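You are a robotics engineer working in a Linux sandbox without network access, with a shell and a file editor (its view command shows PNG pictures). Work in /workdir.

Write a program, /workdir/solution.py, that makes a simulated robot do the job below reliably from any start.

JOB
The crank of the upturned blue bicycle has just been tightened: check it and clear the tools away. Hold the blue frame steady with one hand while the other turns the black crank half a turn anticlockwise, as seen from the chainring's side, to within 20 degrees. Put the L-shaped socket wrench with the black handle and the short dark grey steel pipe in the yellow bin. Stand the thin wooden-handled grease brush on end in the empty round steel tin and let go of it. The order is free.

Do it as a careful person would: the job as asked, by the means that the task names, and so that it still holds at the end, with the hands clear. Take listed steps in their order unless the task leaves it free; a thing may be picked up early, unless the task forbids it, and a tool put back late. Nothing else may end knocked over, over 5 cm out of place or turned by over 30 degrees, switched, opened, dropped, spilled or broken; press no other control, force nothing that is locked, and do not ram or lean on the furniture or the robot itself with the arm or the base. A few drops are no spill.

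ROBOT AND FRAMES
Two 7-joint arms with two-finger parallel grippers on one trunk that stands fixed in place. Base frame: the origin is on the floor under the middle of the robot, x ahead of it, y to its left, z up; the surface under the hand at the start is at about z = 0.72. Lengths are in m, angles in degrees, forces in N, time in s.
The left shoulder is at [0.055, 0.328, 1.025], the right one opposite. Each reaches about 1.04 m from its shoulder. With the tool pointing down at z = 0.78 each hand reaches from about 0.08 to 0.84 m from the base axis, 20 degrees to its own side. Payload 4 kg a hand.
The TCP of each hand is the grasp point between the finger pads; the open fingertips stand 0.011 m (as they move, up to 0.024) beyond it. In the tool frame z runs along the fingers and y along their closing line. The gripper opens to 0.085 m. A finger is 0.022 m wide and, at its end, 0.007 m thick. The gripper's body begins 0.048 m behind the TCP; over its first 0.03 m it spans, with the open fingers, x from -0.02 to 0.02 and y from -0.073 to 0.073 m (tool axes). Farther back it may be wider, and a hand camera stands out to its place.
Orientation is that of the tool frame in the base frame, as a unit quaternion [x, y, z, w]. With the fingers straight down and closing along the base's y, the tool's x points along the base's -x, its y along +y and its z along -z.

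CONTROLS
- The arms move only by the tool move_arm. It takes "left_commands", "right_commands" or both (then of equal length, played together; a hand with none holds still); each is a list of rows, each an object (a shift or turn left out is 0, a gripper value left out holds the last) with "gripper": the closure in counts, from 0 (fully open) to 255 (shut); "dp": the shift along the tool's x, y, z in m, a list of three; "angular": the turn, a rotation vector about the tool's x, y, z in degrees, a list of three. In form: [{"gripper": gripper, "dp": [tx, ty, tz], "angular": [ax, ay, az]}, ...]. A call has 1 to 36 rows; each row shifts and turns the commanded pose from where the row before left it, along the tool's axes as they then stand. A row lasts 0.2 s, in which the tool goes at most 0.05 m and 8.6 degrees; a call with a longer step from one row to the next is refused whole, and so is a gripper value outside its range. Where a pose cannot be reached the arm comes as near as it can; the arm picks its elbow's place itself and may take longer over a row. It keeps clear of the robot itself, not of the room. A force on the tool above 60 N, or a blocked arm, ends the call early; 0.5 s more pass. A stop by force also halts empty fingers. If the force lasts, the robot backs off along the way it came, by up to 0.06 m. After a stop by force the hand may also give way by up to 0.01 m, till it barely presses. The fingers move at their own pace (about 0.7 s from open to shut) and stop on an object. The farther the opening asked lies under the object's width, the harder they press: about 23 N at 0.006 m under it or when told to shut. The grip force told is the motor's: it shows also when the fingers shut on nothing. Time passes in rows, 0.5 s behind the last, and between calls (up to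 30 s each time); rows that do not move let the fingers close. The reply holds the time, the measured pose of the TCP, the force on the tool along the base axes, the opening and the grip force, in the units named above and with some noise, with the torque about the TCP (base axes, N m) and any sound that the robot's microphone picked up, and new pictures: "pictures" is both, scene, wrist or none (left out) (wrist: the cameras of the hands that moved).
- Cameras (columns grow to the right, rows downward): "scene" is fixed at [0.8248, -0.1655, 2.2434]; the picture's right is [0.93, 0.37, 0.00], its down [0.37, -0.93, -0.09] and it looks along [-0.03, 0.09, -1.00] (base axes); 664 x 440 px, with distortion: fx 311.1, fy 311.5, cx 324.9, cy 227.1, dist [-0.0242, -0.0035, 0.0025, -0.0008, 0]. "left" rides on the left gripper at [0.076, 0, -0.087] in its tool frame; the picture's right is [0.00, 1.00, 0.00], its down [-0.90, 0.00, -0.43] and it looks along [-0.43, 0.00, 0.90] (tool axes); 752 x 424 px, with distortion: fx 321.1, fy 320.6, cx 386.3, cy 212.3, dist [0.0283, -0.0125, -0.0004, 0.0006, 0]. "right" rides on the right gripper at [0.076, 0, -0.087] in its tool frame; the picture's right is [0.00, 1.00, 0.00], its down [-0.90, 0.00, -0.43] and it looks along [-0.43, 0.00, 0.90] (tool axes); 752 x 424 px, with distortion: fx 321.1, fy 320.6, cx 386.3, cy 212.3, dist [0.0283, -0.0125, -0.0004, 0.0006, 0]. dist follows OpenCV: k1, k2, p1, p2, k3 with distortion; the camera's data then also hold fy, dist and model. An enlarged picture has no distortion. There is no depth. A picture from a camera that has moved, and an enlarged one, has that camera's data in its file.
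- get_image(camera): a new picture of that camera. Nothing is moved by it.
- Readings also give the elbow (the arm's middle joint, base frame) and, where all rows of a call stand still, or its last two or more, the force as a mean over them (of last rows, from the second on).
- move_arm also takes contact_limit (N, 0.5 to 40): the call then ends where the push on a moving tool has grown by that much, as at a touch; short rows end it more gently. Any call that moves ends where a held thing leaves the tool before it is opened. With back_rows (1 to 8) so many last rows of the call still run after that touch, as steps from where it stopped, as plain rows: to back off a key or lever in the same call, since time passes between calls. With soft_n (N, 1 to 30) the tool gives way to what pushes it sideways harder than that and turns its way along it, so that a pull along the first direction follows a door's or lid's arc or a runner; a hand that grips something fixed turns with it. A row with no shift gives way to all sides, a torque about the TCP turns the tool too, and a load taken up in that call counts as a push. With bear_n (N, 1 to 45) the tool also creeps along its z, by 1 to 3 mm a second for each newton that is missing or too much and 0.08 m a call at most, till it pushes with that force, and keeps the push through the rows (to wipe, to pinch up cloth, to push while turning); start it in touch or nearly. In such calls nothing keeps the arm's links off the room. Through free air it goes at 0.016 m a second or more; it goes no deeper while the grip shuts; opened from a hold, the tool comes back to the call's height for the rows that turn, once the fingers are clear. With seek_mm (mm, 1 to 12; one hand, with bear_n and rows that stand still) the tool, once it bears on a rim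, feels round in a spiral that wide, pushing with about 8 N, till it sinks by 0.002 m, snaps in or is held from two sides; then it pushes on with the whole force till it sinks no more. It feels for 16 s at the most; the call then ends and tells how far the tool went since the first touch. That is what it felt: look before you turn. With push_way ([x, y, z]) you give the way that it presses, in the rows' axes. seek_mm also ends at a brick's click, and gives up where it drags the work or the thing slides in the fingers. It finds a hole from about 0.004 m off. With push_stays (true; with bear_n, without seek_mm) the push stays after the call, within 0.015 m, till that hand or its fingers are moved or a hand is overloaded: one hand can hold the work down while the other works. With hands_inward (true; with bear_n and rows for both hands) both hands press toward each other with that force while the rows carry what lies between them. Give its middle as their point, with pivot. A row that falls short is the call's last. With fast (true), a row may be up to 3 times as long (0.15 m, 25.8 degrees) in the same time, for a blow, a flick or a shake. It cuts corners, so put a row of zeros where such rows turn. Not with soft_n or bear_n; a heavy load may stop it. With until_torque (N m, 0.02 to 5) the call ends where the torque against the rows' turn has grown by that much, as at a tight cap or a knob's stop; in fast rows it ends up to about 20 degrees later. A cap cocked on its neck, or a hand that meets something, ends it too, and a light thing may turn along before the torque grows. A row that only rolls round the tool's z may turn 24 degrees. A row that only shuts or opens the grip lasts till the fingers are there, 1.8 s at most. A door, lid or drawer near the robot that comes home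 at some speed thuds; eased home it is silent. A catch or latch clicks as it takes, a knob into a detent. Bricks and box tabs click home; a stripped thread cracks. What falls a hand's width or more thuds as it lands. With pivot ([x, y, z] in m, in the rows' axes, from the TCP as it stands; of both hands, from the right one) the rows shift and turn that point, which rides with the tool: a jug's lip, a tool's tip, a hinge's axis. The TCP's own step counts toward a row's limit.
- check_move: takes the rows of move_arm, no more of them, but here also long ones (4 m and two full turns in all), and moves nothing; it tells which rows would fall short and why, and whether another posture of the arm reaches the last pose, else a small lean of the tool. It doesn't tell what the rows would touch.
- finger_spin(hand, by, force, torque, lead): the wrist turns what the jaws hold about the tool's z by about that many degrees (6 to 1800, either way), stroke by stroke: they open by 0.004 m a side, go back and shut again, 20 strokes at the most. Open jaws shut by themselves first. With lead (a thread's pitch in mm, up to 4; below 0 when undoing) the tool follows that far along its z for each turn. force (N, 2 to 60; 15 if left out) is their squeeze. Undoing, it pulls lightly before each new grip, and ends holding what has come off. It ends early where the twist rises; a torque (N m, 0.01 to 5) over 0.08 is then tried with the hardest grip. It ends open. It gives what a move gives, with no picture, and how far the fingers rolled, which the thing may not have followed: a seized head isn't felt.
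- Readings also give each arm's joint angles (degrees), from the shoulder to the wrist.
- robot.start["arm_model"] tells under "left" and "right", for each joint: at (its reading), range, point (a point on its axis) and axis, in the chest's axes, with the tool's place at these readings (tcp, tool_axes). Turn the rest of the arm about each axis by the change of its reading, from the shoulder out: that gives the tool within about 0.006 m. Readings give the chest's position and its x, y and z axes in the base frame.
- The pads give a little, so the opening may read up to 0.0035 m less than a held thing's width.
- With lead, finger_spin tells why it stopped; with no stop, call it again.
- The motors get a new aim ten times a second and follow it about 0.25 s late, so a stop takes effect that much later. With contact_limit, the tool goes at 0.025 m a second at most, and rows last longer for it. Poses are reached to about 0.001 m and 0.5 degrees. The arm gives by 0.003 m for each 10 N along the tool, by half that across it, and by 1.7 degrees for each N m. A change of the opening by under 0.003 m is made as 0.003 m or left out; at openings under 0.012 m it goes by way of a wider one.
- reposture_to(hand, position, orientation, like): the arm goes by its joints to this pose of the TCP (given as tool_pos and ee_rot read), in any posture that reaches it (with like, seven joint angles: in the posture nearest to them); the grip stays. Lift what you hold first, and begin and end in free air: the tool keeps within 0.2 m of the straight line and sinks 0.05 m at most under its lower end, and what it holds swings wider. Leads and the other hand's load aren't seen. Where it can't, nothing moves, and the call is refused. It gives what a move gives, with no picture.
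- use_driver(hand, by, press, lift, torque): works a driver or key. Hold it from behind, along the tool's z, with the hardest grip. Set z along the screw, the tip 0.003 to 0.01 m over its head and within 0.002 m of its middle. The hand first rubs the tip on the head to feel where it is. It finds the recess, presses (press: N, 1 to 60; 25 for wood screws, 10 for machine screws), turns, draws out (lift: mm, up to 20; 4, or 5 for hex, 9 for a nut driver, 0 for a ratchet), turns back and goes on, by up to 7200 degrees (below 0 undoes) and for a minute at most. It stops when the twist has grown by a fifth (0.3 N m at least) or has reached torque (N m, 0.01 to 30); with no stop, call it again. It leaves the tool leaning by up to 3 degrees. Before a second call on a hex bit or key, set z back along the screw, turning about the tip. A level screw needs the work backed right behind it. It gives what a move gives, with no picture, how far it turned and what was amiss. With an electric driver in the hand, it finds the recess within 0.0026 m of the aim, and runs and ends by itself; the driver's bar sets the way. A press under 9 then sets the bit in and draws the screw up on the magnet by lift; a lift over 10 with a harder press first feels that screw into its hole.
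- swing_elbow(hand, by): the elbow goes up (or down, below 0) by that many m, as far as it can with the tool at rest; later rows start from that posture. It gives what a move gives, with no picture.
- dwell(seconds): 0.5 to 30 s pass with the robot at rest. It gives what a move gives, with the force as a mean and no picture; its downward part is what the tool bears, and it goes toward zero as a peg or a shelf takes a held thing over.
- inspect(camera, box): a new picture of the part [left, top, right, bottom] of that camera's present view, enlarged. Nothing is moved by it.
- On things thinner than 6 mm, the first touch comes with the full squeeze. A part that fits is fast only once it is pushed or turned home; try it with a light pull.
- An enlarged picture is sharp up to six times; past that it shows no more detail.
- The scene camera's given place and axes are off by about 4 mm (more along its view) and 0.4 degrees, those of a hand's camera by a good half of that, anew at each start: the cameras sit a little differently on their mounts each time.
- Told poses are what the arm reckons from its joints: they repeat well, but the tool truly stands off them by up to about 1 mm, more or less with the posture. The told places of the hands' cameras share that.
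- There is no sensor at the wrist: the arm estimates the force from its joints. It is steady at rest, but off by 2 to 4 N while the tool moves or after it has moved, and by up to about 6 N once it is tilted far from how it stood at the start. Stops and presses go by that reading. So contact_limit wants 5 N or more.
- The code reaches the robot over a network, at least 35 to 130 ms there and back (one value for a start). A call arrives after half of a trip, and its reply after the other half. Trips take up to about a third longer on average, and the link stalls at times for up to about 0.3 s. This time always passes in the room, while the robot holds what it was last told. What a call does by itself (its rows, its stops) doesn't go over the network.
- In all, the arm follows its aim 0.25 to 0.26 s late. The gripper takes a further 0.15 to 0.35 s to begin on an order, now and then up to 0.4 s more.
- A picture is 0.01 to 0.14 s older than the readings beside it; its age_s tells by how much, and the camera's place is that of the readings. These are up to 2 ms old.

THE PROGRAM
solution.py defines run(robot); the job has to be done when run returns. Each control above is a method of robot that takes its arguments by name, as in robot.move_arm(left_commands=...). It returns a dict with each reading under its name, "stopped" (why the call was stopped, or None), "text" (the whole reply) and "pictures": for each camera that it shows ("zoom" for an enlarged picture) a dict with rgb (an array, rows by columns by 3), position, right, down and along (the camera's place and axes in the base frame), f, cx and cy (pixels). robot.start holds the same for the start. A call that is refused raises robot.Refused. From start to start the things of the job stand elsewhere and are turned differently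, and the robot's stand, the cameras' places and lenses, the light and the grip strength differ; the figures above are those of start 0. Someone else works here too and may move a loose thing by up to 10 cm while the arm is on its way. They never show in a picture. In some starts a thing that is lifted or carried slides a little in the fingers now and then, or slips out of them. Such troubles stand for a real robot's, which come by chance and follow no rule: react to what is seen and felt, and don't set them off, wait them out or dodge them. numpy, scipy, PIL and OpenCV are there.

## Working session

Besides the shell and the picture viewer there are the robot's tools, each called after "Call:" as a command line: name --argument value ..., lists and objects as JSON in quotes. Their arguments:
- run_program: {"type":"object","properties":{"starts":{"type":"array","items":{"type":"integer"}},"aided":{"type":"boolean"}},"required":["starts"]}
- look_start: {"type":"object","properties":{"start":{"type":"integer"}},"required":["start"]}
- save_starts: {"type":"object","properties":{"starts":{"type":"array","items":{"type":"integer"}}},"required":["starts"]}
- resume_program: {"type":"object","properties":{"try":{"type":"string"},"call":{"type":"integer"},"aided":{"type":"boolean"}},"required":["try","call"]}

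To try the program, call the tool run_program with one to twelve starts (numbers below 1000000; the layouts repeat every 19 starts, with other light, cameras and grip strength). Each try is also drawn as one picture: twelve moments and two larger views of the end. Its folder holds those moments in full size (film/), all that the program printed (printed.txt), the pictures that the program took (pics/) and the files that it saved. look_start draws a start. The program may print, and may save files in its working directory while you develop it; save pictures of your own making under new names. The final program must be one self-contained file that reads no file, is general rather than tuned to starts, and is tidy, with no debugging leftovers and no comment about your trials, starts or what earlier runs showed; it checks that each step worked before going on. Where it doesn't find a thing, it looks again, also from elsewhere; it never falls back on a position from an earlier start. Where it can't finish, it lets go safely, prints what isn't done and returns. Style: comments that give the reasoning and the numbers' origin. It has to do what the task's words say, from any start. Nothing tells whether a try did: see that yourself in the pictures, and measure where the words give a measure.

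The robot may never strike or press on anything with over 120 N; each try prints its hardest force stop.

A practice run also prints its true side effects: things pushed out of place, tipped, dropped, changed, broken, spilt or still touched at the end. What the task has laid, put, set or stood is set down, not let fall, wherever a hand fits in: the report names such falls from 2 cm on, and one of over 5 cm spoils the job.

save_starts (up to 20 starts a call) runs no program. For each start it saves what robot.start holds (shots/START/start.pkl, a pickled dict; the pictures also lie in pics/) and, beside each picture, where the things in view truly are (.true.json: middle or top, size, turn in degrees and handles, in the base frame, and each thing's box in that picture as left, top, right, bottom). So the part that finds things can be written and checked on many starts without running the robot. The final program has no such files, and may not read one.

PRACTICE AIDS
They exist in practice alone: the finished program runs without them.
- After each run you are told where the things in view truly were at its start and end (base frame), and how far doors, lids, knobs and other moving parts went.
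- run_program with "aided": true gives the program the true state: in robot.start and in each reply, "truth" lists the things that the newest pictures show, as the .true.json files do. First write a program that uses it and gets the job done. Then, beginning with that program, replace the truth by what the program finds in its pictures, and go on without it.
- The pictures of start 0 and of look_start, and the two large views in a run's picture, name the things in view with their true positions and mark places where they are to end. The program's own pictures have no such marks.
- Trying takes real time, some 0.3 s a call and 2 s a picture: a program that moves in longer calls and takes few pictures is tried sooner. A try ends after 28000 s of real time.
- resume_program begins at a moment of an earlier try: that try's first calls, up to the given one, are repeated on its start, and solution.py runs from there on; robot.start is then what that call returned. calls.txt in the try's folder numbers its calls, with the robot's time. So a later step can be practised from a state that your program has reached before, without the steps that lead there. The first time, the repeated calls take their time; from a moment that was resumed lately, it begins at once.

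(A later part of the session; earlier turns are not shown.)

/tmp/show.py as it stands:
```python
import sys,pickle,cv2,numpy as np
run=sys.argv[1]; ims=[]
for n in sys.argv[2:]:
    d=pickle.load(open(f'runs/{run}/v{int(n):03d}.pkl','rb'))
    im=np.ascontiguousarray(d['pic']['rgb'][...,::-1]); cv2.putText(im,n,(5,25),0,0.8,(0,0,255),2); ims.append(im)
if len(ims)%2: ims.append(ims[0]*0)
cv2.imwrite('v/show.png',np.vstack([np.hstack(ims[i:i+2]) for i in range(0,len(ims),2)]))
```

```bash
cd /workdir; grep -v '^   #' runs/023_start1003/log.txt | cut -c1-140 | sed -n 8,75p | grep -v "^  hold"; python3 /tmp/show.py 023_start1003 11 18 21 23
```

```text
  crank 206.0 0.5 [0.961 0.08  1.284] -80.9
  view 7 look_down<search cpu 5
  find yellow bin | [0.4158, 0.3283] -176 0.72 1.00
  find steel tin | [0.207, 0.5962] 0 0.16 0.48
  find socket wrench | [0.3962, 0.2481] -179 0.34 1.00
  find steel pipe | [0.6081, -0.2585] 12 0.43 0.38
  find grease brush | [0.4733, -0.052] -89 0.73 1.00
  view 8 look_down<search cpu 9
  find steel tin | [0.379, -0.3625] 0 0.51 1.00
  find socket wrench | [0.2163, -0.0446] 86 0.34 0.67
  find steel pipe | [0.5615, 0.3289] 75 0.46 0.56
  view 9 look_down<search cpu 12
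  find socket wrench | [0.7621, -0.1557] 12 0.52 1.00
  find steel pipe | [0.7989, -0.1842] 23 0.44 1.00
  view 10 look_down<search cpu 14
  find socket wrench | [0.5944, 0.5586] 8 0.35 0.82
  find steel pipe | [0.7511, -0.1672] 14 0.36 0.94
  view 11 look_down<search cpu 16
  find socket wrench | [0.7617, -0.1561] 12 0.61 1.00
  find steel pipe | [0.6982, -0.4176] 144 0.42 0.59
  view 12 look_down<search cpu 18
  find steel pipe | [0.7112, -0.464] 145 0.51 0.43
  view 13 look_down<search cpu 18
  find steel pipe | [0.3834, 0.3758] 4 0.47 0.51
  view 14 look_down<search cpu 19
  find steel pipe | [0.542, 0.339] 94 0.47 0.71
  view 15 look_down<search cpu 19
  find steel pipe | [0.7246, -0.6268] 46 0.50 0.54
  view 16 look_down<search cpu 20
  find steel pipe | [0.4525, -0.0826] 90 0.33 0.80
  view 17 look_down<search cpu 20
  find steel pipe | [0.5793, -0.3719] 27 0.39 0.30
  view 18 look_down<search cpu 21
  find steel pipe | [0.7969, -0.1838] 23 0.65 0.57
  view 19 look_down<search cpu 21
  find steel pipe | [0.4298, 0.4192] 3 0.36 0.83
  view 20 look_down<search cpu 22
  find steel pipe | [0.5422, 0.3378] 93 0.40 1.00
  view 21 look_down<search cpu 23
  find steel pipe | [0.7976, -0.1825] 22 0.58 0.76
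  view 22 look_down<search cpu 23
  find steel pipe | [0.7992, -0.1851] 23 0.58 0.60
  view 23 look_down<search cpu 24
  find steel pipe | [0.7973, -0.184] 23 0.77 0.64
  view 24 look_down<search cpu 24
  find steel pipe | [0.5693, -0.368] 3 0.46 0.67
  view 25 look_down<search cpu 25
  find steel pipe | [0.613, -0.2756] 11 0.45 0.78
  plan socket wrench place_in_bin right 3.15 [[0.985, -0.0, 0.174], [-0.005, 0.0, 0.017]]
  view 26 watch<take cpu 28
  find socket wrench | [0.762, -0.1558] 12 0.59 1.00 | [0.7619, -0.1558] 12 0.59 1.00
  view 27 watch<take cpu 29
  find socket wrench | [0.7615, -0.1561] 12 0.60 0.99 | [0.7615, -0.1561] 12 0.60 0.99
  view 28 take<clear_away cpu 30
  view 29 carry<lay_in_bin cpu 30
  find yellow bin | [0.4587, 0.331] -176 0.70 0.41 | [0.4113, 0.3281] -176 0.75 0.45
  carry 0.0044 0.2
  view 30 carry<lay_in_bin cpu 31
  carry 0.0 0.0
  view 31 look_down<search cpu 31
  find socket wrench | [0.4053, 0.37] -176 0.69 1.00 | [0.4052, 0.3699] -176 0.69 1.00
  find yellow bin | [0.4156, 0.3317] -176 0.78 1.00 | [0.4159, 0.3281] -176 0.74 1.00
  view 32 look_down<search cpu 34
  find steel pipe | [0.6385, 0.5901] 17 0.39 0.83
  view 33 look_down<search cpu 34
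```

View /workdir/v/show.png

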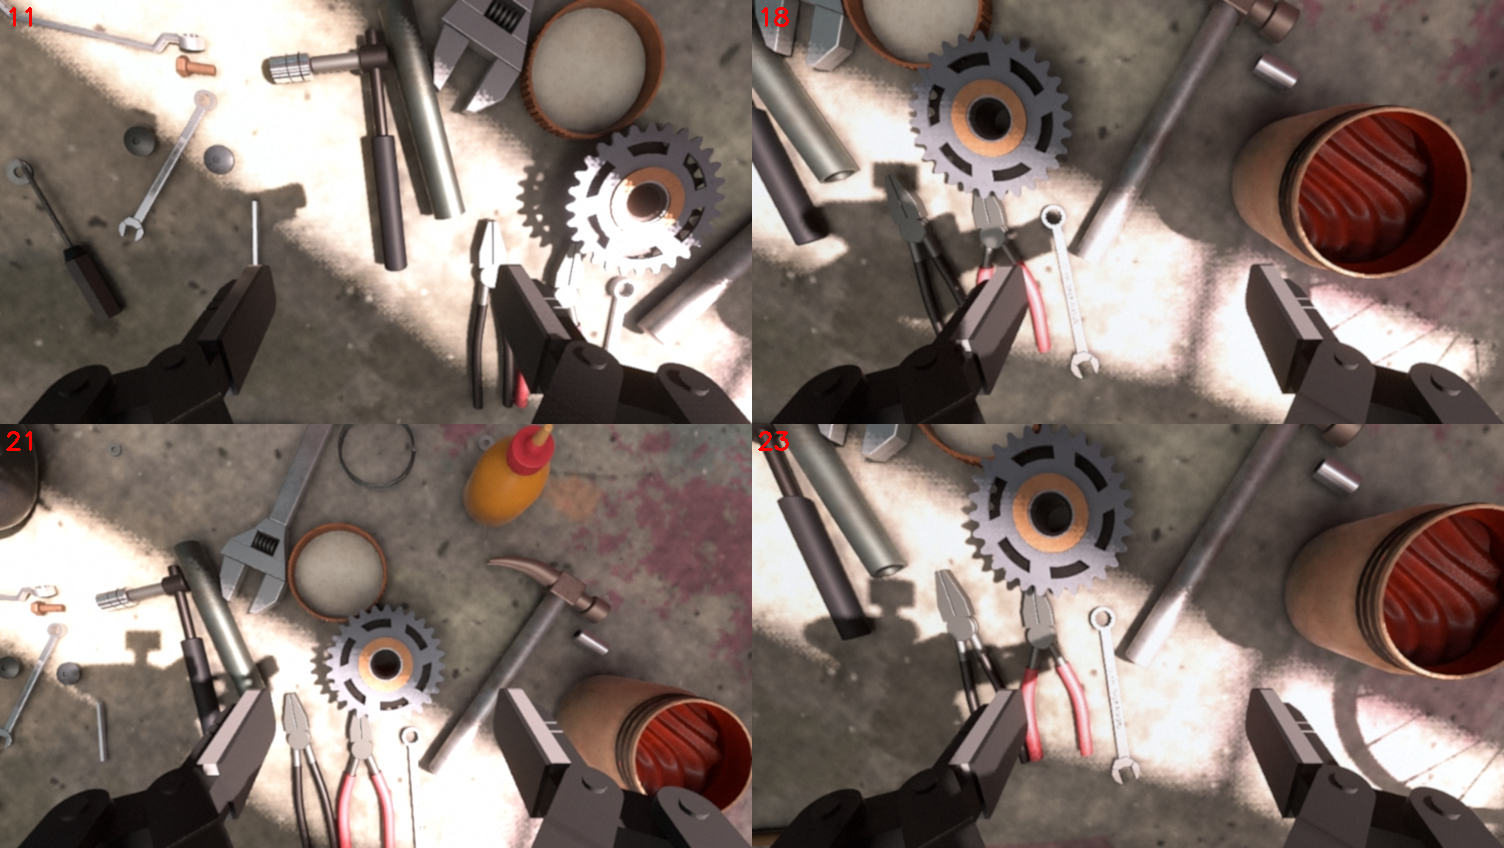

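```bash
cd /workdir; python3 /tmp/show.py 023_start1003 9 12 22 24; grep -a -B3 "view 12 " runs/023_start1003/log.txt | cut -c1-150; grep -v '^   #' runs/023_start1003/log.txt | grep -a -n "pipe\|Looking" | cut -c1-110 | sed -n 20,75p | awk '{printf "%s;",$0} END{print ""}' | sed 's/find steel pipe//g; s/  */ /g'
```

```text
   #61 t=186 move r n=2 [0.7116, -0.1616, 0.9453] q 17 44 3 62 0 60 -9 F [-0.3, 1.2, -0.5] o 0.0853 0.0 
   #62 t=187 move r n=2 [0.7483, -0.1886, 0.9453] q 14 48 3 53 0 64 -7 F [0.5, 0.4, -0.6] o 0.0853 0.1 
   #63 t=188 move r n=2 [0.7479, -0.1885, 0.8963] q 14 50 3 58 0 57 -7 F [-1.2, 0.1, 0.1] o 0.0853 0.1 
  view 12 look_down<search cpu 18
74: | [0.6385, 0.5901] 17 0.39 0.83;76: | [0.6114, -0.2712] 12 0.39 0.72;78: | [0.7577, 0.2899] 165 0.58 0.42;80: | [0.4562, 0.2427] 3 0.36 0.83;82: | [0.5543, 0.336] 94 0.39 0.79;84: | [0.3862, 0.2334] 3 0.39 0.76;86: | [0.2165, -0.0622] 91 0.72 0.37;88: | [0.6599, -0.8197] -176 0.44 0.64;90: | [0.453, -0.0833] 91 0.34 0.76;92: | [0.3137, 0.1667] 172 0.51 0.13;94: | [0.6233, -0.6148] 146 0.37 0.62;96: | [0.4177, 0.3655] 6 0.43 0.98;98: | [0.3233, 0.3447] 93 0.40 1.00;100: | [0.7972, -0.1852] 23 0.65 0.72;102: | [0.8061, -0.1827] 23 0.46 0.78;104: | [0.7206, -0.47] 144 0.53 0.47;106: | [0.7971, -0.1828] 25 0.47 0.47;107:Looking again: the steel pipe is nowhere to be seen.;109: | [0.4171, 0.3667] 6 0.36 1.00;111: | [0.6121, -0.3636] 4 0.44 0.46;113: | [0.466, 0.2238] 4 0.43 0.57;115: | [0.6378, 0.5917] 14 0.38 0.59;117: | [0.7027, -0.4621] 146 0.42 0.45;119: | [0.3796, 0.3752] 4 0.48 0.18;121: | [0.2143, 0.2607] 91 0.62 0.30;123: | [0.7022, -0.4603] 145 0.50 0.45;125: | [0.4531, -0.7886] 162 0.52 0.18;127: | [0.5576, -0.2935] 9 0.43 0.47;129: | [0.6177, -0.2753] 9 0.48 0.59;131: | [0.3152, 0.3083] 93 0.39 1.00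;133: | [0.2138, -0.1413] 90 0.64 0.31;135: | [0.9447, -0.2707] 152 0.40 0.48;137: | [0.7071, -0.4597] 145 0.42 0.54;139: | [0.3109, 0.0032] -5 0.36 0.20;141: | [0.6172, -0.2728] 11 0.38 0.83;142:Looking again: the steel pipe is nowhere to be seen.;144: | [0.6393, 0.5884] 16 0.41 0.75;146: | [0.212, -0.0289] 89 0.45 0.60;148: | [0.4758, -0.0526] 93 0.52 0.41;150: | [0.5469, 0.3534] 94 0.43 0.56;152: | [0.3138, 0.1909] 170 0.31 0.22;154: | [0.6184, -0.2641] 7 0.41 0.63;156: | [0.4598, 0.315] -178 0.32 0.19;158: | [0.4177, 0.3766] 4 0.49 1.00;160: | [0.5427, 0.3439] 94 0.43 0.83;162: | [0.7975, -0.1838] 23 0.54 0.44;164: | [0.212, 0.1208] 89 0.42 0.70;166: | [0.2083, 0.2895] 93 0.49 0.69;168: | [0.4167, 0.3671] 7 0.40 1.00;170: | [0.493, -0.0318] 93 0.39 0.83;172: | [0.7982, -0.1854] 22 0.54 0.91;173: plan steel pipe place_in_bin right 2.15 [[0.951, -0.0, 0.309], [0.0, 0.0, 0.015]];175: | [0.7742, -0.5516] 148 0.47 0.42 | [0.7987, -0.1852] 23 0.55 1.00;177: | [0.7876, -0.1896] 23 0.41 0.94 | [0.7983, -0.1849] 23 0.56 0.94;179: hold steel pipe 0.0 0.42 0.42;181: hold steel pipe 0.0 0.51 0.51;
```

View /workdir/v/show.png

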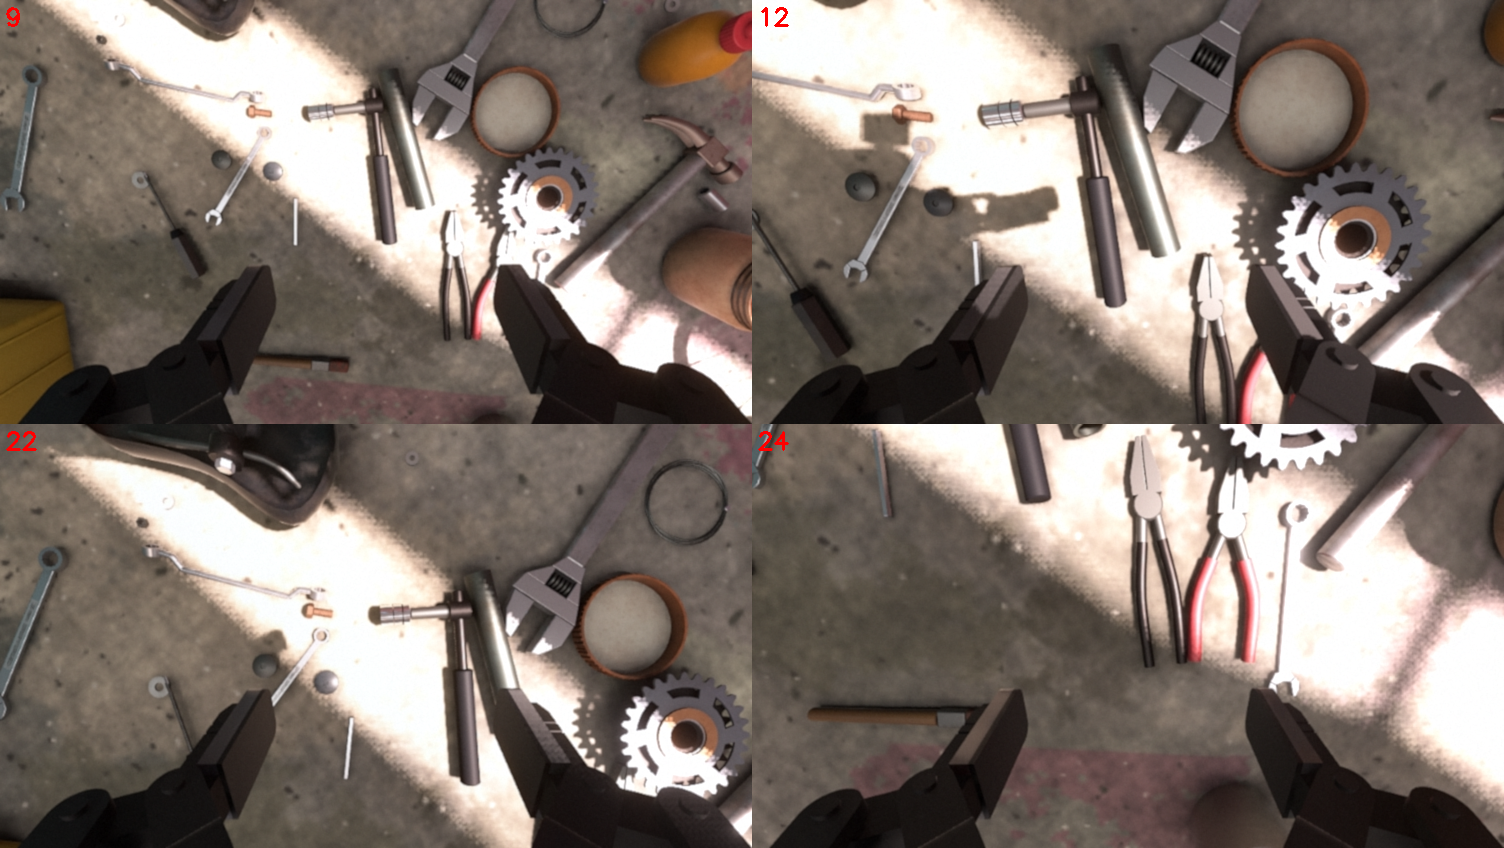

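```bash
cd /workdir/dev; ls; wc -l p0_head.py p1_shapes.py p3_eyes.py p2_arm.py p4_job.py; cat build.sh
```

```text
build.sh
cal.py
cal2.py
cal3.py
ds.py
ds2.py
dv.py
e1.py
e10.py
e11.py
e12.py
e12r.py
e13.py
e14.py
e15.py
e16.py
e17.py
e18.py
e19.py
e2.py
e20.py
e21.py
e22.py
e23.py
e24.py
e25.py
e26.py
e27.py
e28.py
e29.py
e3.py
e30.py
e31.py
e4.py
e5.py
e6.py
e7.py
e8.py
e8r.py
e9.py
ev.py
fake.py
inject.py
kin.py
mont.py
offs.pkl
p0_head.py
p0_head_v3.py
p0_head_v4.py
p1_shapes.py
p1_shapes_v3.py
p1_shapes_v4.py
p2_arm.py
p2_arm_v1.py
p2_arm_v3.py
p2_arm_v4.py
p3_eyes.py
p3_eyes_v1.py
p3_eyes_v3.py
p3_eyes_v4.py
p4_job.py
p4_job_v1.py
p4_job_v2.py
p4_job_v3.py
p4_job_v4.py
rep.py
shim.py
sol_keep.py
t_arm.py
truth_eyes.py
x_hold.py
x_slip.py
xlib.py
   87 p0_head.py
  159 p1_shapes.py
  517 p3_eyes.py
  247 p2_arm.py
  662 p4_job.py
 1672 total
#!/bin/sh
cd /workdir
case $1 in
dev) cat dev/p0_head.py dev/p1_shapes.py dev/p3_eyes.py dev/p2_arm.py dev/shim.py dev/p4_job.py > solution.py;;
final) cat dev/p0_head.py dev/p1_shapes.py dev/p3_eyes.py dev/p2_arm.py dev/p4_job.py | grep -v '# DEV$' > solution.py;;
esac
```

```bash
cd /workdir/dev; cat p4_job.py | head -420
```

```text
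# ---------------------------------------------------------------- the job

CRUISE = FLOOR + 0.185      # a TCP this high keeps fingers and load 0.03 m over the bin's rim
DOWN = turn(X, 180)         # fingers down, with the hand's camera on the +x side
PLAY = 0.012                # how much wider than a tool the fingers open round it
TOUCH = 6.0                 # N: the lightest contact that stands out of the force reading's drift
BUMP = 10.0                 # N: for longer moves, over which the reading drifts further
ROUNDS = 10                 # a tool may be moved, slip, or need passing across, and more than once
# The hand's pose in a frame at its camera whose z axis is a line of sight. That line runs 15 degrees
# off the tool's z axis: through the middle of the part of the picture that the fingers leave free.
GAZE = turn(Y, 15) @ shift(*-CAMERA)

# Spots on the floor to look at, with the distance to look from. The first four show all that the
# hands reach; the others show it from elsewhere, for what was hidden or in glare.
LOOKOUTS = [[(0.42, 0.22, 0.55), (0.42, -0.2, 0.55), (0.78, -0.16, 0.42), (0.72, 0.16, 0.42)],
            [(0.36, 0.0, 0.4), (0.58, -0.05, 0.4), (0.58, -0.4, 0.4), (0.34, -0.42, 0.4)],
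            [(0.34, 0.4, 0.45), (0.56, 0.34, 0.45), (0.84, -0.36, 0.36), (0.86, -0.06, 0.34)]]


def lifted(pose, height):
    """Pose, raised to a TCP height."""
    return shift(z=height - pose[2, 3]) @ pose


def levelled(pose):
    """The pose with the same origin and compass direction whose z axis points up."""
    return shift(*pose[:3, 3]) @ turn(Z, heading(pose))


def gazing(camera, target):
    """The hand's pose that has its camera at this place, upright and aimed at the target."""
    way = np.subtract(target, camera)
    return aimed(camera, way, np.cross(way, Z)) @ GAZE


class Job:
    def __init__(self, robot):
        self.left, self.right = self.arms = Arm(robot, "left"), Arm(robot, "right")
        self.where = {}             # the pose at which each thing has been seen
        self.presumed = {}          # where to look first for a thing that was let go, or has strayed
        self.stray = np.zeros(2)    # how far the lookouts are shifted
        self.chance = np.random.default_rng(0)
        self.floor = FloorMap()
        self.crank_goal = None      # the angle half a turn on from the first one seen
        self.last_grasp = None
        self.misses = []            # grasps that did not get hold of their tool

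    # ------------------------------------------------------------ common

    @property
    def holder(self):
        return next((arm for arm in self.arms if arm.held), None)

    def solids(self, *but):
        """Everything known to be in the way, except the things named."""
        shapes = {BIKE: bike_solids, BIN: bin_solids, TIN: tin_solids,
                  WRENCH: WRENCH.solids, PIPE: PIPE.solids, BRUSH: BRUSH.solids}
        return ROBOT_STAND + [solid for thing, pose in self.where.items() if thing not in but
                              for solid in shapes[thing](pose)]

    @staticmethod
    def easiest(arm, paths, costs, batch=24):
        """The path with the least cost and strain together, as (path, first posture, that sum),
        or None. Paths are tried cheapest first, until no further one can win."""
        order = [k for k in np.argsort(costs) if np.isfinite(costs[k])]
        best, now = None, arm.joints if arm.held else None
        for first in range(0, len(order), batch):
            part = order[first:first + batch]
            if best and costs[part[0]] >= best[2]:
                break
            postures, strains = arm.chain.postures([paths[k] for k in part], now)
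            sums = strains + [costs[k] for k in part]
            k = sums.argmin()
            if sums[k] < (best[2] if best else np.inf):
                best = paths[part[k]], postures[k], sums[k]
        return best

    @staticmethod
    def rest(arm):
        """Go out to the arm's own side, where it is in the way of nothing."""
        aside = shift(0.33, 0.55 * arm.outward, FLOOR + 0.42) @ DOWN
        if not arm.at(aside, 0.02, 10):
            arm.travel(aside)

    def other(self, arm):
        return self.left if arm is self.right else self.right

    def unfold(self):
        """Turn each hand's camera outward, which brings all joints near the middle of their range."""
        for arm in self.arms:
            goal = shift(*arm.pose[:3, 3]) @ DOWN
            if not arm.reposture(goal, arm.chain.postures([[goal]])[0][0]):
                arm.travel(goal)
        return True

    # ------------------------------------------------------------ looking

    def look_down(self, x, y, distance):
        """A view of a spot on the floor, from as nearly overhead as the arm and the bicycle allow,
        or None. A hand with a load does the looking itself."""
        arm = self.holder or (self.left if y > 0 else self.right)
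        bearing = np.degrees(np.arctan2(y - 0.33 * arm.outward, x))
        slants = np.array([-20, -9, 0, 10, 20, 30, 40])
        poses = np.array([shift(x, y, FLOOR) @ turn(Z, bearing / 2) @ turn(Y, -slant)
                          @ shift(z=distance) @ DOWN @ GAZE for slant in slants])
        free = clearance(poses, hand_balls(arm.OPEN), self.solids()) > 0.06
        choice = self.easiest(arm, poses[:, None], np.where(free, np.abs(slants) / 40, np.inf))
        if not choice:
            return None
        self.rest(self.other(arm))
        if not arm.held and arm.opening < 0.08:
            arm.grip(arm.OPEN)
        arm.travel(choice[0][0], choice[1])
        view = arm.look()
        self.floor.add(view)
        return view

    def lookouts(self, things, leads):
        """Where to look for these things, in turn: where they are presumed, then all over the floor.
        Meanwhile leads fills with the finds that were not sure, as (margin, thing, pose)."""
        for aside, thing in itertools.product((0, 0.12, -0.12), things):
            if thing in self.presumed and thing not in self.where:
                yield *self.presumed[thing][:2, 3] + (0, aside), 0.5
        followed = []
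        for group in LOOKOUTS:
            for x, y, distance in group:
                yield *self.stray + (x, y), distance
            # The best leads get a close look: that shows edges which glare or shade had wiped out.
            for _ in range(3):
                fresh = [(margin, thing, pose) for margin, thing, pose in leads if thing not in self.where
                         and all(apart(pose, other)[0] > 0.04 for other in followed)]
                if fresh:
                    _, thing, pose = max(fresh, key=lambda lead: lead[0])
                    followed.append(pose)
                    yield *pose[:2, 3] + self.stray / 2, 0.5 if thing == BIN else 0.28

    def search(self, *things):
        """Look until the place of each of these things is known. A doubtful find is taken only if
        no lookout shows a better one."""
        leads = []
        for lookout in self.lookouts(things, leads):
            missing = [thing for thing in things if thing not in self.where]
            if not missing:
                break
            view = self.look_down(*lookout)
            for thing in missing if view else ():
                pose, margin = find(thing, view, self.presumed.get(thing))
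                if margin > SURE:
                    self.where[thing] = pose
                elif pose is not None:
                    leads.append((margin, thing, pose))
        else:
            self.stray = self.chance.uniform(-0.06, 0.06, 2)        # the next search gets new views
        for margin, thing, pose in sorted(leads, key=lambda lead: -lead[0]):
            if margin > 0:
                self.where.setdefault(thing, pose)
        for thing in things:
            self.presumed.pop(thing, None)

    def survey(self):
        """Find everything before anything is moved, so that each is known as an obstacle, too."""
        self.search(BIN, TIN, WRENCH, PIPE, BRUSH)
        return True

    def locate(self, *things):
        self.search(*things)
        for thing in things:
            if thing not in self.where:
                raise Trouble(f"the {thing} is nowhere to be seen")

    def doubt(self, thing):
        self.presumed[thing] = self.where.pop(thing)

    def confirm(self, thing, view):
        """Take a thing's place anew from this view. Returns whether it shows the thing."""
        pose, margin = find(thing, view, self.where[thing])
        if margin > SURE:
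            self.where[thing] = pose
        return margin > SURE

    def watch(self, tool, arm):
        """Look at a tool from where the hand is, until two pictures agree. Returns its pose."""
        for _ in range(5):
            before = self.where[tool]
            if not self.confirm(tool, arm.look()):
                self.doubt(tool)
                raise Trouble(f"the {tool} is no longer where it was")
            off, turned = apart(before, self.where[tool])
            if off < 0.004 and turned < 3:
                return self.where[tool]
        raise Trouble(f"the {tool} does not come to rest")

    # ------------------------------------------------------------ crank

    def find_bike(self):
        """Both hands look ahead; the two pictures together give the frame's place."""
        for x, y, z in ((0.5, 0.25, 1.42), (0.56, 0.2, 1.3)):
            views = []
            for arm in self.arms:
                arm.travel(gazing((x, y * arm.outward, z), (1.0, 0.1 * arm.outward, 1.18)))
                views.append(arm.look())
            if (pose := find_frame(views)) is not None:
                self.where[BIKE] = pose
                return
        raise Trouble("the blue frame is nowhere to be seen")

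    def read_crank(self):
        """Look at the chainring from two places; this also sets the frame's place exactly.
        Returns the crank's angle, anticlockwise from the rear."""
        for places in (((0.17, -0.31, 0.03), (0.0, -0.33, 0.04)),
                       ((0.12, -0.3, -0.08), (0.02, -0.3, 0.12))):
            views = []
            for place in places:
                camera, spindle = placed(self.where[BIKE], [place, (0, -CRANK_OUT, 0)])
                self.right.travel(gazing(camera, spindle))
                views.append(self.right.look())
            if seen := find_crank(views, self.where[BIKE]):
                self.where[BIKE], angle = seen
                return angle
        del self.where[BIKE]
        raise Trouble("the crank cannot be made out")

    @contextlib.contextmanager
    def frame_held(self):
        """The left hand grips the down tube, far enough from the spindle to leave the other hand
        its circle. Whatever happens, it lets go and withdraws at the end."""
        arm, (a, b, radius) = self.left, DOWN_TUBE
        tube = unit(np.subtract(b, a))
        grips = [self.where[BIKE] @ aimed(a + 0.2 * tube + 0.005 * Y, Y, way * np.cross(tube, Y))
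                 for way in (1, -1)]
        choice = self.easiest(arm, [[grip @ shift(z=-back) for back in (0.22, 0.15, 0.07, 0.0)]
                                    for grip in grips], [0, 0])
        if not choice:
            raise Trouble("the frame is out of reach")
        path, posture, _ = choice
        arm.travel(path[0], posture)
        try:
            arm.go(path[1:3])
            arm.go(path[3:], contact_limit=BUMP)
            arm.grip(0)
            if abs(arm.opening - 2 * radius) > 0.012:
                raise Trouble(f"the fingers met {arm.opening:.3f} m, which is not the down tube")
            yield
        finally:
            arm.grip(arm.OPEN)
            arm.move(path[:1])

    def swing_crank(self, begin, end):
        """Take the crank arm with the right hand and carry it from one angle to another."""
        arm, bike = self.right, self.where[BIKE]

        def away(pose):
            """Back along the fingers, then straight out from the bicycle's side."""
            return [pose @ shift(z=-0.05), *[shift(*-out * bike[:3, 1]) @ pose for out in (0.1, 0.16)]]

        # The fingers go just outside the chainring. Leaning outward by 18 degrees, the hand has
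        # its wrist on the spindle's axis, so the arm stays nearly still while the hand rolls.
        lean = np.radians(18)
        fingers = np.cos(lean) * Y + np.sin(lean) * X
        grips = [aimed((RING_RADIUS + 0.027, -CRANK_OUT, 0), fingers, way * Z) for way in (1, -1)]
        angles = np.linspace(begin, end, 2 + int(abs(end - begin) / 12))
        arcs = [[bike @ turn(Y, -angle) @ grip for angle in angles] for grip in grips]
        choice = self.easiest(arm, [away(arc[0])[::-1] + arc + away(arc[-1]) for arc in arcs], [0, 0])
        if not choice:
            raise Trouble("the crank's circle is out of reach")
        path, posture, _ = choice
        arm.grip(0.05)
        arm.travel(path[0], posture)
        try:
            arm.go(path[1:3])
            arm.go(path[3:4], contact_limit=BUMP)
            arm.grip(0)
            if not 0.012 < arm.opening < 0.028:
                raise Trouble(f"the fingers met {arm.opening:.3f} m, which is not the crank arm")
            if stopped := arm.move(path[4:-3], angle=4.1):          # 20 degrees a second
                raise Trouble(f"the crank did not turn freely ({stopped})")
        finally:
            arm.grip(0.05)
            arm.move(away(arm.aim))
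            arm.grip(arm.OPEN)

    def turn_crank(self):
        """Look at the crank and turn it by what is missing. Returns whether nothing was missing."""
        if BIKE not in self.where:
            self.find_bike()
        angle = self.read_crank()
        if self.crank_goal is None:
            self.crank_goal = angle + 180
        missing = (self.crank_goal - angle + 90) % 360 - 90
        print('  crank', angle, missing, self.where[BIKE][:3, 3].round(3), round(heading(self.where[BIKE]), 1))  # DEV
        if abs(missing) < 10:               # half of the 20 degrees allowed
            return True
        with self.frame_held():
            self.swing_crank(angle, angle + missing)
        return False

    # ------------------------------------------------------------ taking a tool

    def grasps(self, tool):
        """The ways to take a lying tool, as (tool poses, their costs)."""
        lying = self.where[tool]
        opening = 2 * tool.radius + PLAY
        tips = [(x, y * (opening / 2 + 0.0075), fingertip(opening - PLAY / 2))
                for x in (-0.011, 0.011) for y in (-1, 1)]
        if tool is BRUSH:
            # Leaning toward the handle's end, the hand still points well down once the brush
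            # is upright.
            leans = [(0, 30, 0.0), (0, 22, 0.2), (0, 12, 0.5), (0, 0, 0.8), (0, -15, 1.2),
                     (180, -22, 0.6), (180, -10, 0.8), (180, 5, 1.0), (180, 18, 1.2), (180, 30, 1.3)]
        else:
            # Leaning away from its camera, the hand is narrow enough for the bin either way round.
            # But the more it leans, the less of the pads bears on the tool.
            leans = [(flip, pitch, cost) for flip in (0, 180)
                     for pitch, cost in ((0, 0.2), (10, 0.0), (18, 0.3), (26, 0.8), (34, 1.5))]
        # The wrench goes in with the hand leaning over its socket, so it is taken that way.
        rolls = (-4 * np.sign(lying[2, 2]), 0) if tool is WRENCH else (0,)
        poses, costs = [], []
        for hold, roll, (flip, pitch, cost), aside in itertools.product(
                tool.holds, rolls, leans, (0, -0.003, 0.003)):
            pose = (levelled(lying) @ shift(hold, aside) @ turn(X, roll) @ turn(Z, flip)
                    @ turn(Y, -pitch) @ DOWN)
            # As deep as can be: the lowest corner of a fingertip ends 1.5 mm over the floor.
            sink = (placed(pose, tips)[:, 2].min() - FLOOR - 0.0015) / -pose[2, 2]
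            poses.append(pose @ shift(z=sink))
            costs.append(cost + tool.weight * 25 * abs(hold - tool.holds[0]) + 60 * abs(aside)
                         + 0.03 * abs(roll - rolls[0]))
        poses = np.array(poses)
        # A finger that grazes another round tool only rolls it aside, but from all else the hand
        # keeps as far as a place may be misjudged: 4 mm at least, and 12 mm where it can.
        loose = [solid for other in TOOLS if other is not tool and other in self.where
                 for solid in other.solids(self.where[other])]
        grazes, gaps = clearance(poses, hand_balls(opening), loose), self.room(tool, poses)
        costs = costs + 150 * (np.maximum(0.005 - grazes, 0) + np.maximum(0.012 - gaps, 0))
        # Things that it does not know may be in the way, too. So a grasp like one that has missed
        # costs more, and after two misses it is out.
        missed = sum(np.maximum(1 - np.array([apart(pose, miss) for pose in poses]) @ (1 / 0.03, 1 / 40), 0)
                     for miss in self.misses)
        return poses, np.where((grazes > -0.004) & (gaps > 0.004) & (missed < 1.5), costs + missed, np.inf)

    @staticmethod
    def approach(grasp):
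        """From over a grasp down into it; the last stretch runs along the fingers."""
        return [lifted(grasp @ shift(z=-0.1), CRUISE), grasp @ shift(z=-0.045), grasp]

    def room(self, tool, grasps):
        """For each grasp, how near the hand comes to anything but the tools on its way down."""
        over, near, goal = np.swapaxes([self.approach(grasp) for grasp in grasps], 0, 1)
        way = [*np.linspace(over, near, 8), *np.linspace(near, goal, 6)]
        hand, solids = hand_balls(2 * tool.radius + PLAY), self.solids(*TOOLS)
        return np.min([clearance(poses, hand, solids) for poses in way], axis=0)

    def plan_take(self, tool, destination):
        """The best (arm, grasp, posture) for which destination(arm, tool, hold) has a place, or None."""
        poses, costs = self.grasps(tool)
        order = [k for k in np.argsort(costs)[:150] if np.isfinite(costs[k])]
        best, least = None, np.inf
        for arm in self.arms if order else ():
            postures, strains = arm.chain.postures([self.approach(poses[k]) for k in order])
            # Far over on the other arm's side it would come too near that arm.
            sums = costs[order] + strains + 10 * max(-arm.outward * self.where[tool][1, 3] - 0.25, 0)
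            tried = []
            for n in np.argsort(sums):
                grasp = poses[order[n]]
                if sums[n] >= least:
                    break
                # Grasps that are turned alike have the same places open to them.
                if any(apart(grasp, other)[1] < 3 for other in tried):
                    continue
                tried.append(grasp)
                place = destination(arm, tool, inverse(grasp) @ self.where[tool])
                if place and sums[n] + place[2] < least:
                    best, least = (arm, grasp, postures[n]), sums[n] + place[2]
        print('  plan', tool, destination.__name__, best and best[0].side, round(least, 2), best and (inverse(best[1]) @ self.where[tool])[:3, [0, 3]].T.round(3).tolist())  # DEV
        return best

    def take(self, tool, arm, grasp, posture):
        """Close in on the tool, looking at it again at each stop, then grip and lift it."""
        self.rest(self.other(arm))
        planned = self.where[tool]
        self.misses.append(grasp)   # until it has held
        arm.grip(2 * tool.radius + PLAY)
        arm.travel(self.approach(grasp)[0], posture)
        for close in (False, True):
            seen = self.watch(tool, arm)
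            _, near, goal = self.approach(seen @ inverse(planned) @ grasp)
            off, turned = apart(planned, seen)
            if off > 0.015 or turned > 8 or self.room(tool, [goal])[0] < 0.002:
                if close:           # from here, one end of it may be out of the picture
                    self.doubt(tool)
                raise Trouble(f"the {tool} lies {off:.3f} m and {turned:.0f} degrees off the plan")
            arm.go([near], contact_limit=BUMP)
        self.doubt(tool)            # from here on it may be pushed
        arm.move([goal], contact_limit=TOUCH)
        if not arm.at(goal, 0.005):
            raise Trouble(f"the fingers met something beside the {tool}")
        arm.grip(0)
        if abs(arm.opening - 2 * tool.radius) > 0.005:
            met = arm.opening
            arm.grip(max(met, 2 * tool.radius) + 0.007)
            raise Trouble(f"the fingers met {met:.3f} m, which is not the {tool}")
        arm.held, arm.hold = tool, inverse(arm.pose) @ self.presumed.pop(tool)
        arm.hold[1, 3] = 0          # closing has drawn it to the middle
        self.last_grasp = goal
        self.misses.clear()
        arm.go([shift(z=0.04) @ arm.aim], step=0.012)
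        arm.look()
        arm.rise(CRUISE, step=0.03)

    def let_go(self, arm):
        tool, arm.held = arm.held, None
        self.presumed[tool] = arm.pose @ arm.hold
        arm.grip(2 * tool.radius + 0.007)

    @staticmethod
    def lying_flat(hold):
        """The hand's pose over a tool that lies along x at the origin, the side up that it was
        taken from."""
        hand = inverse(hold)
        return hand if hand[2, 2] < 0 else turn(X, 180) @ hand
```

```bash
cd /workdir/dev; sed -n '421,700p' p4_job.py
```

```text
    def carry(self, arm, container, destination):
        """Bring the tool over its container, and see that both are as the plan has them.
        Returns the path that goes on from there."""
        checked = container != BIN
        for _ in range(5):
            self.locate(container)
            place = destination(arm, arm.held, arm.hold)
            if not place:
                raise Trouble(f"the {arm.side} hand cannot bring the {arm.held} into the {container}")
            path, posture, _ = place
            if arm.at(path[0], 0.03, 12):
                arm.go(path[:1], step=0.02)
            else:
                arm.travel(path[0], posture)
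            planned = inverse(self.where[container]) @ path[0] @ arm.hold
            view = arm.look()
            # Little of the bin shows from this close, and in glare too little. If that is not
            # enough, it is sought from above, in case it has been moved.
            if not checked:
                checked = True
                if not self.confirm(BIN, view):
                    self.doubt(BIN)
                    continue
            off, turned = apart(planned, inverse(self.where[container]) @ path[0] @ arm.hold)
            print('  carry', round(off, 4), round(turned, 1))  # DEV
            if off < 0.0025 and turned < 1.5:
                return path
        raise Trouble(f"the {arm.held} does not stay lined up with the {container}")

    # ------------------------------------------------------------ bin

    def place_in_bin(self, arm, tool, hold):
        """Where the hand can lay the tool on the bin's floor: (path, posture, cost) or None."""
        box = self.where[BIN]
        load = np.column_stack([placed(hold, tool.balls[:, :3]), tool.balls[:, 3]])
        hand = hand_balls(2 * tool.radius + 0.007)
        poses, costs = [], []
        for way, roll in itertools.product((0, 180), range(-24, 25, 4)):
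            pose = turn(Z, way) @ turn(X, roll) @ self.lying_flat(hold)
            # The knuckles are the widest part, so they go in the middle.
            knuckles = placed(pose, [(0, 0, -0.073)])[0]
            lowest = (placed(pose, load[:, :3])[:, 2] - load[:, 3]).min()
            for along in np.arange(-0.02, 0.025, 0.004):
                poses.append(box @ shift(along, -knuckles[1], BIN_FLOOR - lowest) @ pose)
                costs.append(60 * (-lowest - tool.radius) + abs(roll) / 100)
        poses = np.array(poses)
        balls = np.vstack([hand, load])
        walls = np.min([clearance(shift(z=up) @ poses, balls, bin_solids(box))
                        for up in np.arange(0, 0.13, 0.02)], axis=0)
        # The pipe has to cross the wrench's socket, but should miss its handle.
        inside = [solid for other in (WRENCH, PIPE) if other in self.where
                  for solid in other.solids(self.where[other])[:2]]
        contents = clearance(poses, balls, inside)
        costs = (costs + 200 * np.maximum(0.008 - walls, 0) + 20 * np.maximum(0.03 - walls, 0)
                 + 100 * np.maximum(0.006 - contents, 0))
        costs[(walls < 0.002) | (clearance(poses, hand, self.solids(BIN, WRENCH, PIPE)) < 0.01)] = np.inf
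        return self.easiest(arm, [[lifted(pose, CRUISE), shift(z=0.07) @ pose, pose] for pose in poses],
                            costs)

    def lay_in_bin(self, arm):
        path = self.carry(arm, BIN, self.place_in_bin)
        arm.move([shift(z=-0.003) @ path[-1]], contact_limit=TOUCH)
        self.doubt(BIN)             # so that the outcome is judged by where the bin stands by then
        # It may come to rest on the other tool, which is 0.025 m thick at most.
        if arm.pose[2, 3] > path[-1][2, 3] + 0.035:
            raise Trouble(f"the {arm.held} met something over the bin's floor")
        self.let_go(arm)
        arm.go([path[0]], step=0.02)

    # ------------------------------------------------------------ floor

    def place_on_floor(self, arm, tool, hold):
        """A free spot that both hands reach, to take the tool anew: (path, posture, cost) or None."""
        spots = np.array([shift(x, y, FLOOR + tool.radius) @ turn(Z, yaw)
                          for x in np.arange(0.36, 0.57, 0.025) for y in np.arange(-0.15, 0.151, 0.025)
                          for yaw in range(0, 360, 30)])
        poses = spots @ self.lying_flat(hold)
        spots = poses @ hold
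        solids = self.solids(tool)
        gaps = np.minimum(clearance(spots, tool.balls, solids),
                          clearance(poses, hand_balls(0.04), solids))
        costs = (30 * np.maximum(0.06 - gaps, 0) + 2 * np.abs(spots[:, 1, 3])
                 + 5 * self.floor.crowding(placed(spots, tool.balls[:, :3])))
        costs[gaps < 0.02] = np.inf
        return self.easiest(arm, [[lifted(pose, CRUISE), pose] for pose in poses], costs)

    def lay_on_floor(self, arm):
        """Lay the tool on a free spot or, failing that, back where it was taken from."""
        self.search(BIN, TIN)       # one of them may be in doubt
        back = [lifted(self.last_grasp, CRUISE), self.last_grasp], None, 0
        (over, pose), posture, _ = self.place_on_floor(arm, arm.held, arm.hold) or back
        arm.travel(over, posture)
        arm.go([shift(z=0.04) @ pose], contact_limit=BUMP)
        arm.move([shift(z=-0.003) @ pose], contact_limit=TOUCH)
        self.let_go(arm)
        arm.go([arm.aim @ shift(z=-0.045), over], step=0.02)

    # ------------------------------------------------------------ tin

    def place_in_tin(self, arm, tool, hold):
        """Where the hand can stand the brush in the tin: (path, posture, cost) or None."""
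        # Bristles down, it leans on the rim by 12 degrees: twice what tips it over the edge of its
        # foot, so it will not fall the other way, yet a friction of 0.23 keeps that foot from
        # sliding. It leans away from the hand, which then points down more steeply.
        lean = 12
        foot = TIN_RADIUS - 0.002 - tool.radius - TIN_TOP * np.tan(np.radians(lean))
        standing = (shift(-foot, 0, TIN_FLOOR + 0.001) @ turn(Y, 90 - lean)
                    @ shift(-tool.bars[-1][1][0]) @ self.lying_flat(hold))
        sides = np.array([self.where[TIN] @ turn(Z, yaw) for yaw in range(0, 360, 15)])
        poses = sides @ standing
        gaps = clearance(poses, hand_balls(0.04), self.solids(TIN, tool))
        # The arm, from the gripper's body on, has to stay well over what lies on the floor.
        low = placed(poses, hand_balls(0.04)[:, :3])[..., 2].min(1) < TIN_TOP + FLOOR + 0.02
        costs = np.where((gaps > 0.015) & ~low, 20 * np.maximum(0.05 - gaps, 0), np.inf)
        # It goes down through the middle of the tin and only then over to the rim.
        middles = sides @ shift(0.02) @ standing
        paths = [[shift(z=0.11) @ middle, shift(z=0.02) @ middle, shift(z=0.008) @ pose, pose,
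                  pose @ shift(z=-0.08)] for pose, middle in zip(poses, middles)]
        return self.easiest(arm, paths, costs)

    def tin_has_stayed(self, arm):
        """Look with this hand whether the tin is where it was: from its own side, and slantwise,
        to see under the hand that holds the brush."""
        tin = self.where[TIN]
        out = np.clip(arm.outward * tin[1, 3] + 0.4, 0.33, 0.65)
        arm.travel(gazing((0.4, out * arm.outward, FLOOR + 0.5), tin[:3, 3]))
        pose, margin = find(TIN, arm.look(), tin)
        print('  stayed', round(margin, 2), pose is not None and round(apart(pose, tin)[0], 4))  # DEV
        return margin > SURE and apart(pose, tin)[0] < 0.015    # the brush has that much room

    def stand_in_tin(self, arm):
        # Once the brush is upright the hand's camera looks past the tin. So it looks beforehand,
        # and the other hand looks before the brush is let go. If that one does not see the tin,
        # it is sought from above once more; if it is still there, it was only hidden.
        for again in (False, True):
            view = self.look_down(*self.where[TIN][:2, 3], 0.32)
            if view and not self.confirm(TIN, view):
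                self.doubt(TIN)
            path = self.carry(arm, TIN, self.place_in_tin)
            arm.move(path[1:4], contact_limit=TOUCH)
            if arm.pose[2, 3] > path[3][2, 3] + 0.015:
                self.doubt(TIN)
                raise Trouble("the brush met something over the tin's floor")
            if again or self.tin_has_stayed(self.other(arm)):
                break
            arm.go(path[2::-1], step=0.02)
        self.let_go(arm)
        self.left.tallest = self.right.tallest = np.ptp(BRUSH.balls[:, 0]) + 2 * BRUSH.radius
        arm.grip(0.05)
        arm.go([path[4]], step=0.02)
        arm.go([shift(z=0.1) @ arm.aim])

    def brush_stands(self):
        """Look at the tin from two sides. Returns whether the brush is seen to stand in it."""
        x, y = self.where[TIN][:2, 3]
        spots = [(x, y + 0.17), (x, y - 0.17), (x + 0.15, y)]
        views = []
        for view in filter(None, (self.look_down(*spot, 0.45) for spot in spots)):
            self.confirm(TIN, view)
            for other in views:
                if (pose := find_standing([other, view], self.where[TIN])) is not None:
                    self.where[BRUSH] = pose
                    return True
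            views.append(view)
        return False

    # ------------------------------------------------------------ one step, from start to end

    def is_home(self, tool, container):
        """Look for the tool and its container. Returns whether the one is in the other."""
        if container == BIN:
            self.locate(tool, BIN)
            inside = placed(inverse(self.where[BIN]) @ self.where[tool], tool.balls[:, :3])
            return (np.abs(inside[:, :2]) < BIN_HALF).all()
        self.locate(TIN)
        # It can be in the tin only if it left the hand over or near the rim.
        last = self.presumed.get(tool)
        if last is not None and last[2, 3] > FLOOR + 0.05 and apart(last, self.where[TIN])[0] < 0.25:
            if self.brush_stands():
                return True
        self.locate(tool)
        return False

    def clear_away(self, tool, container):
        """Look for the tool and put it in its container. Returns whether it was there already."""
        destination, deliver = ((self.place_in_bin, self.lay_in_bin) if container == BIN
                                else (self.place_in_tin, self.stand_in_tin))
        if self.is_home(tool, container):
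            return True
        if not (plan := self.plan_take(tool, destination)):
            # No hand gets it from here to there: it is laid down where both reach it.
            plan, deliver = self.plan_take(tool, self.place_on_floor), self.lay_on_floor
        if not plan:
            self.doubt(tool)
            self.misses.clear()
            raise Trouble(f"no hand can take the {tool} where it lies")
        self.take(tool, *plan)
        deliver(plan[0])
        return False

    def recover(self):
        """Rise out of wherever the hands are, and lay down what they hold."""
        for arm in self.arms:
            arm.rise(CRUISE, step=0.02)
            if arm.held:
                self.lay_on_floor(arm)

    def withdraw(self):
        for arm in self.arms:
            self.rest(arm)
        return True

    def persist(self, step, *arguments):
        """Repeat a step until it sees its work done. Returns whether it came to that."""
        for _ in range(ROUNDS):
            try:
                self.recover()
                if step(*arguments):
                    return True
            except Lost as lost:
                print(f"Looking again: {lost}.")
                self.presumed[lost.tool] = lost.place
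            except Trouble as trouble:
                print(f"Looking again: {trouble}.")
        return False


def run(robot):
    robot = wrap(robot)  # DEV
    job = Job(robot)
    # The crank comes first, while the hands are empty. The standing brush is the easiest thing to
    # knock over, so it comes last.
    steps = {"unfolding the arms": (job.unfold,),
             "turning the crank by half a turn": (job.turn_crank,),
             "looking over the floor": (job.survey,),
             "putting the socket wrench in the bin": (job.clear_away, WRENCH, BIN),
             "putting the pipe in the bin": (job.clear_away, PIPE, BIN),
             "standing the brush in the tin": (job.clear_away, BRUSH, TIN),
             "taking the hands away": (job.withdraw,)}
    undone = [name for name, step in steps.items() if not job.persist(*step)]
    print("Not done: " + "; ".join(undone) + "." if undone else "Each step is seen to be done.")
```

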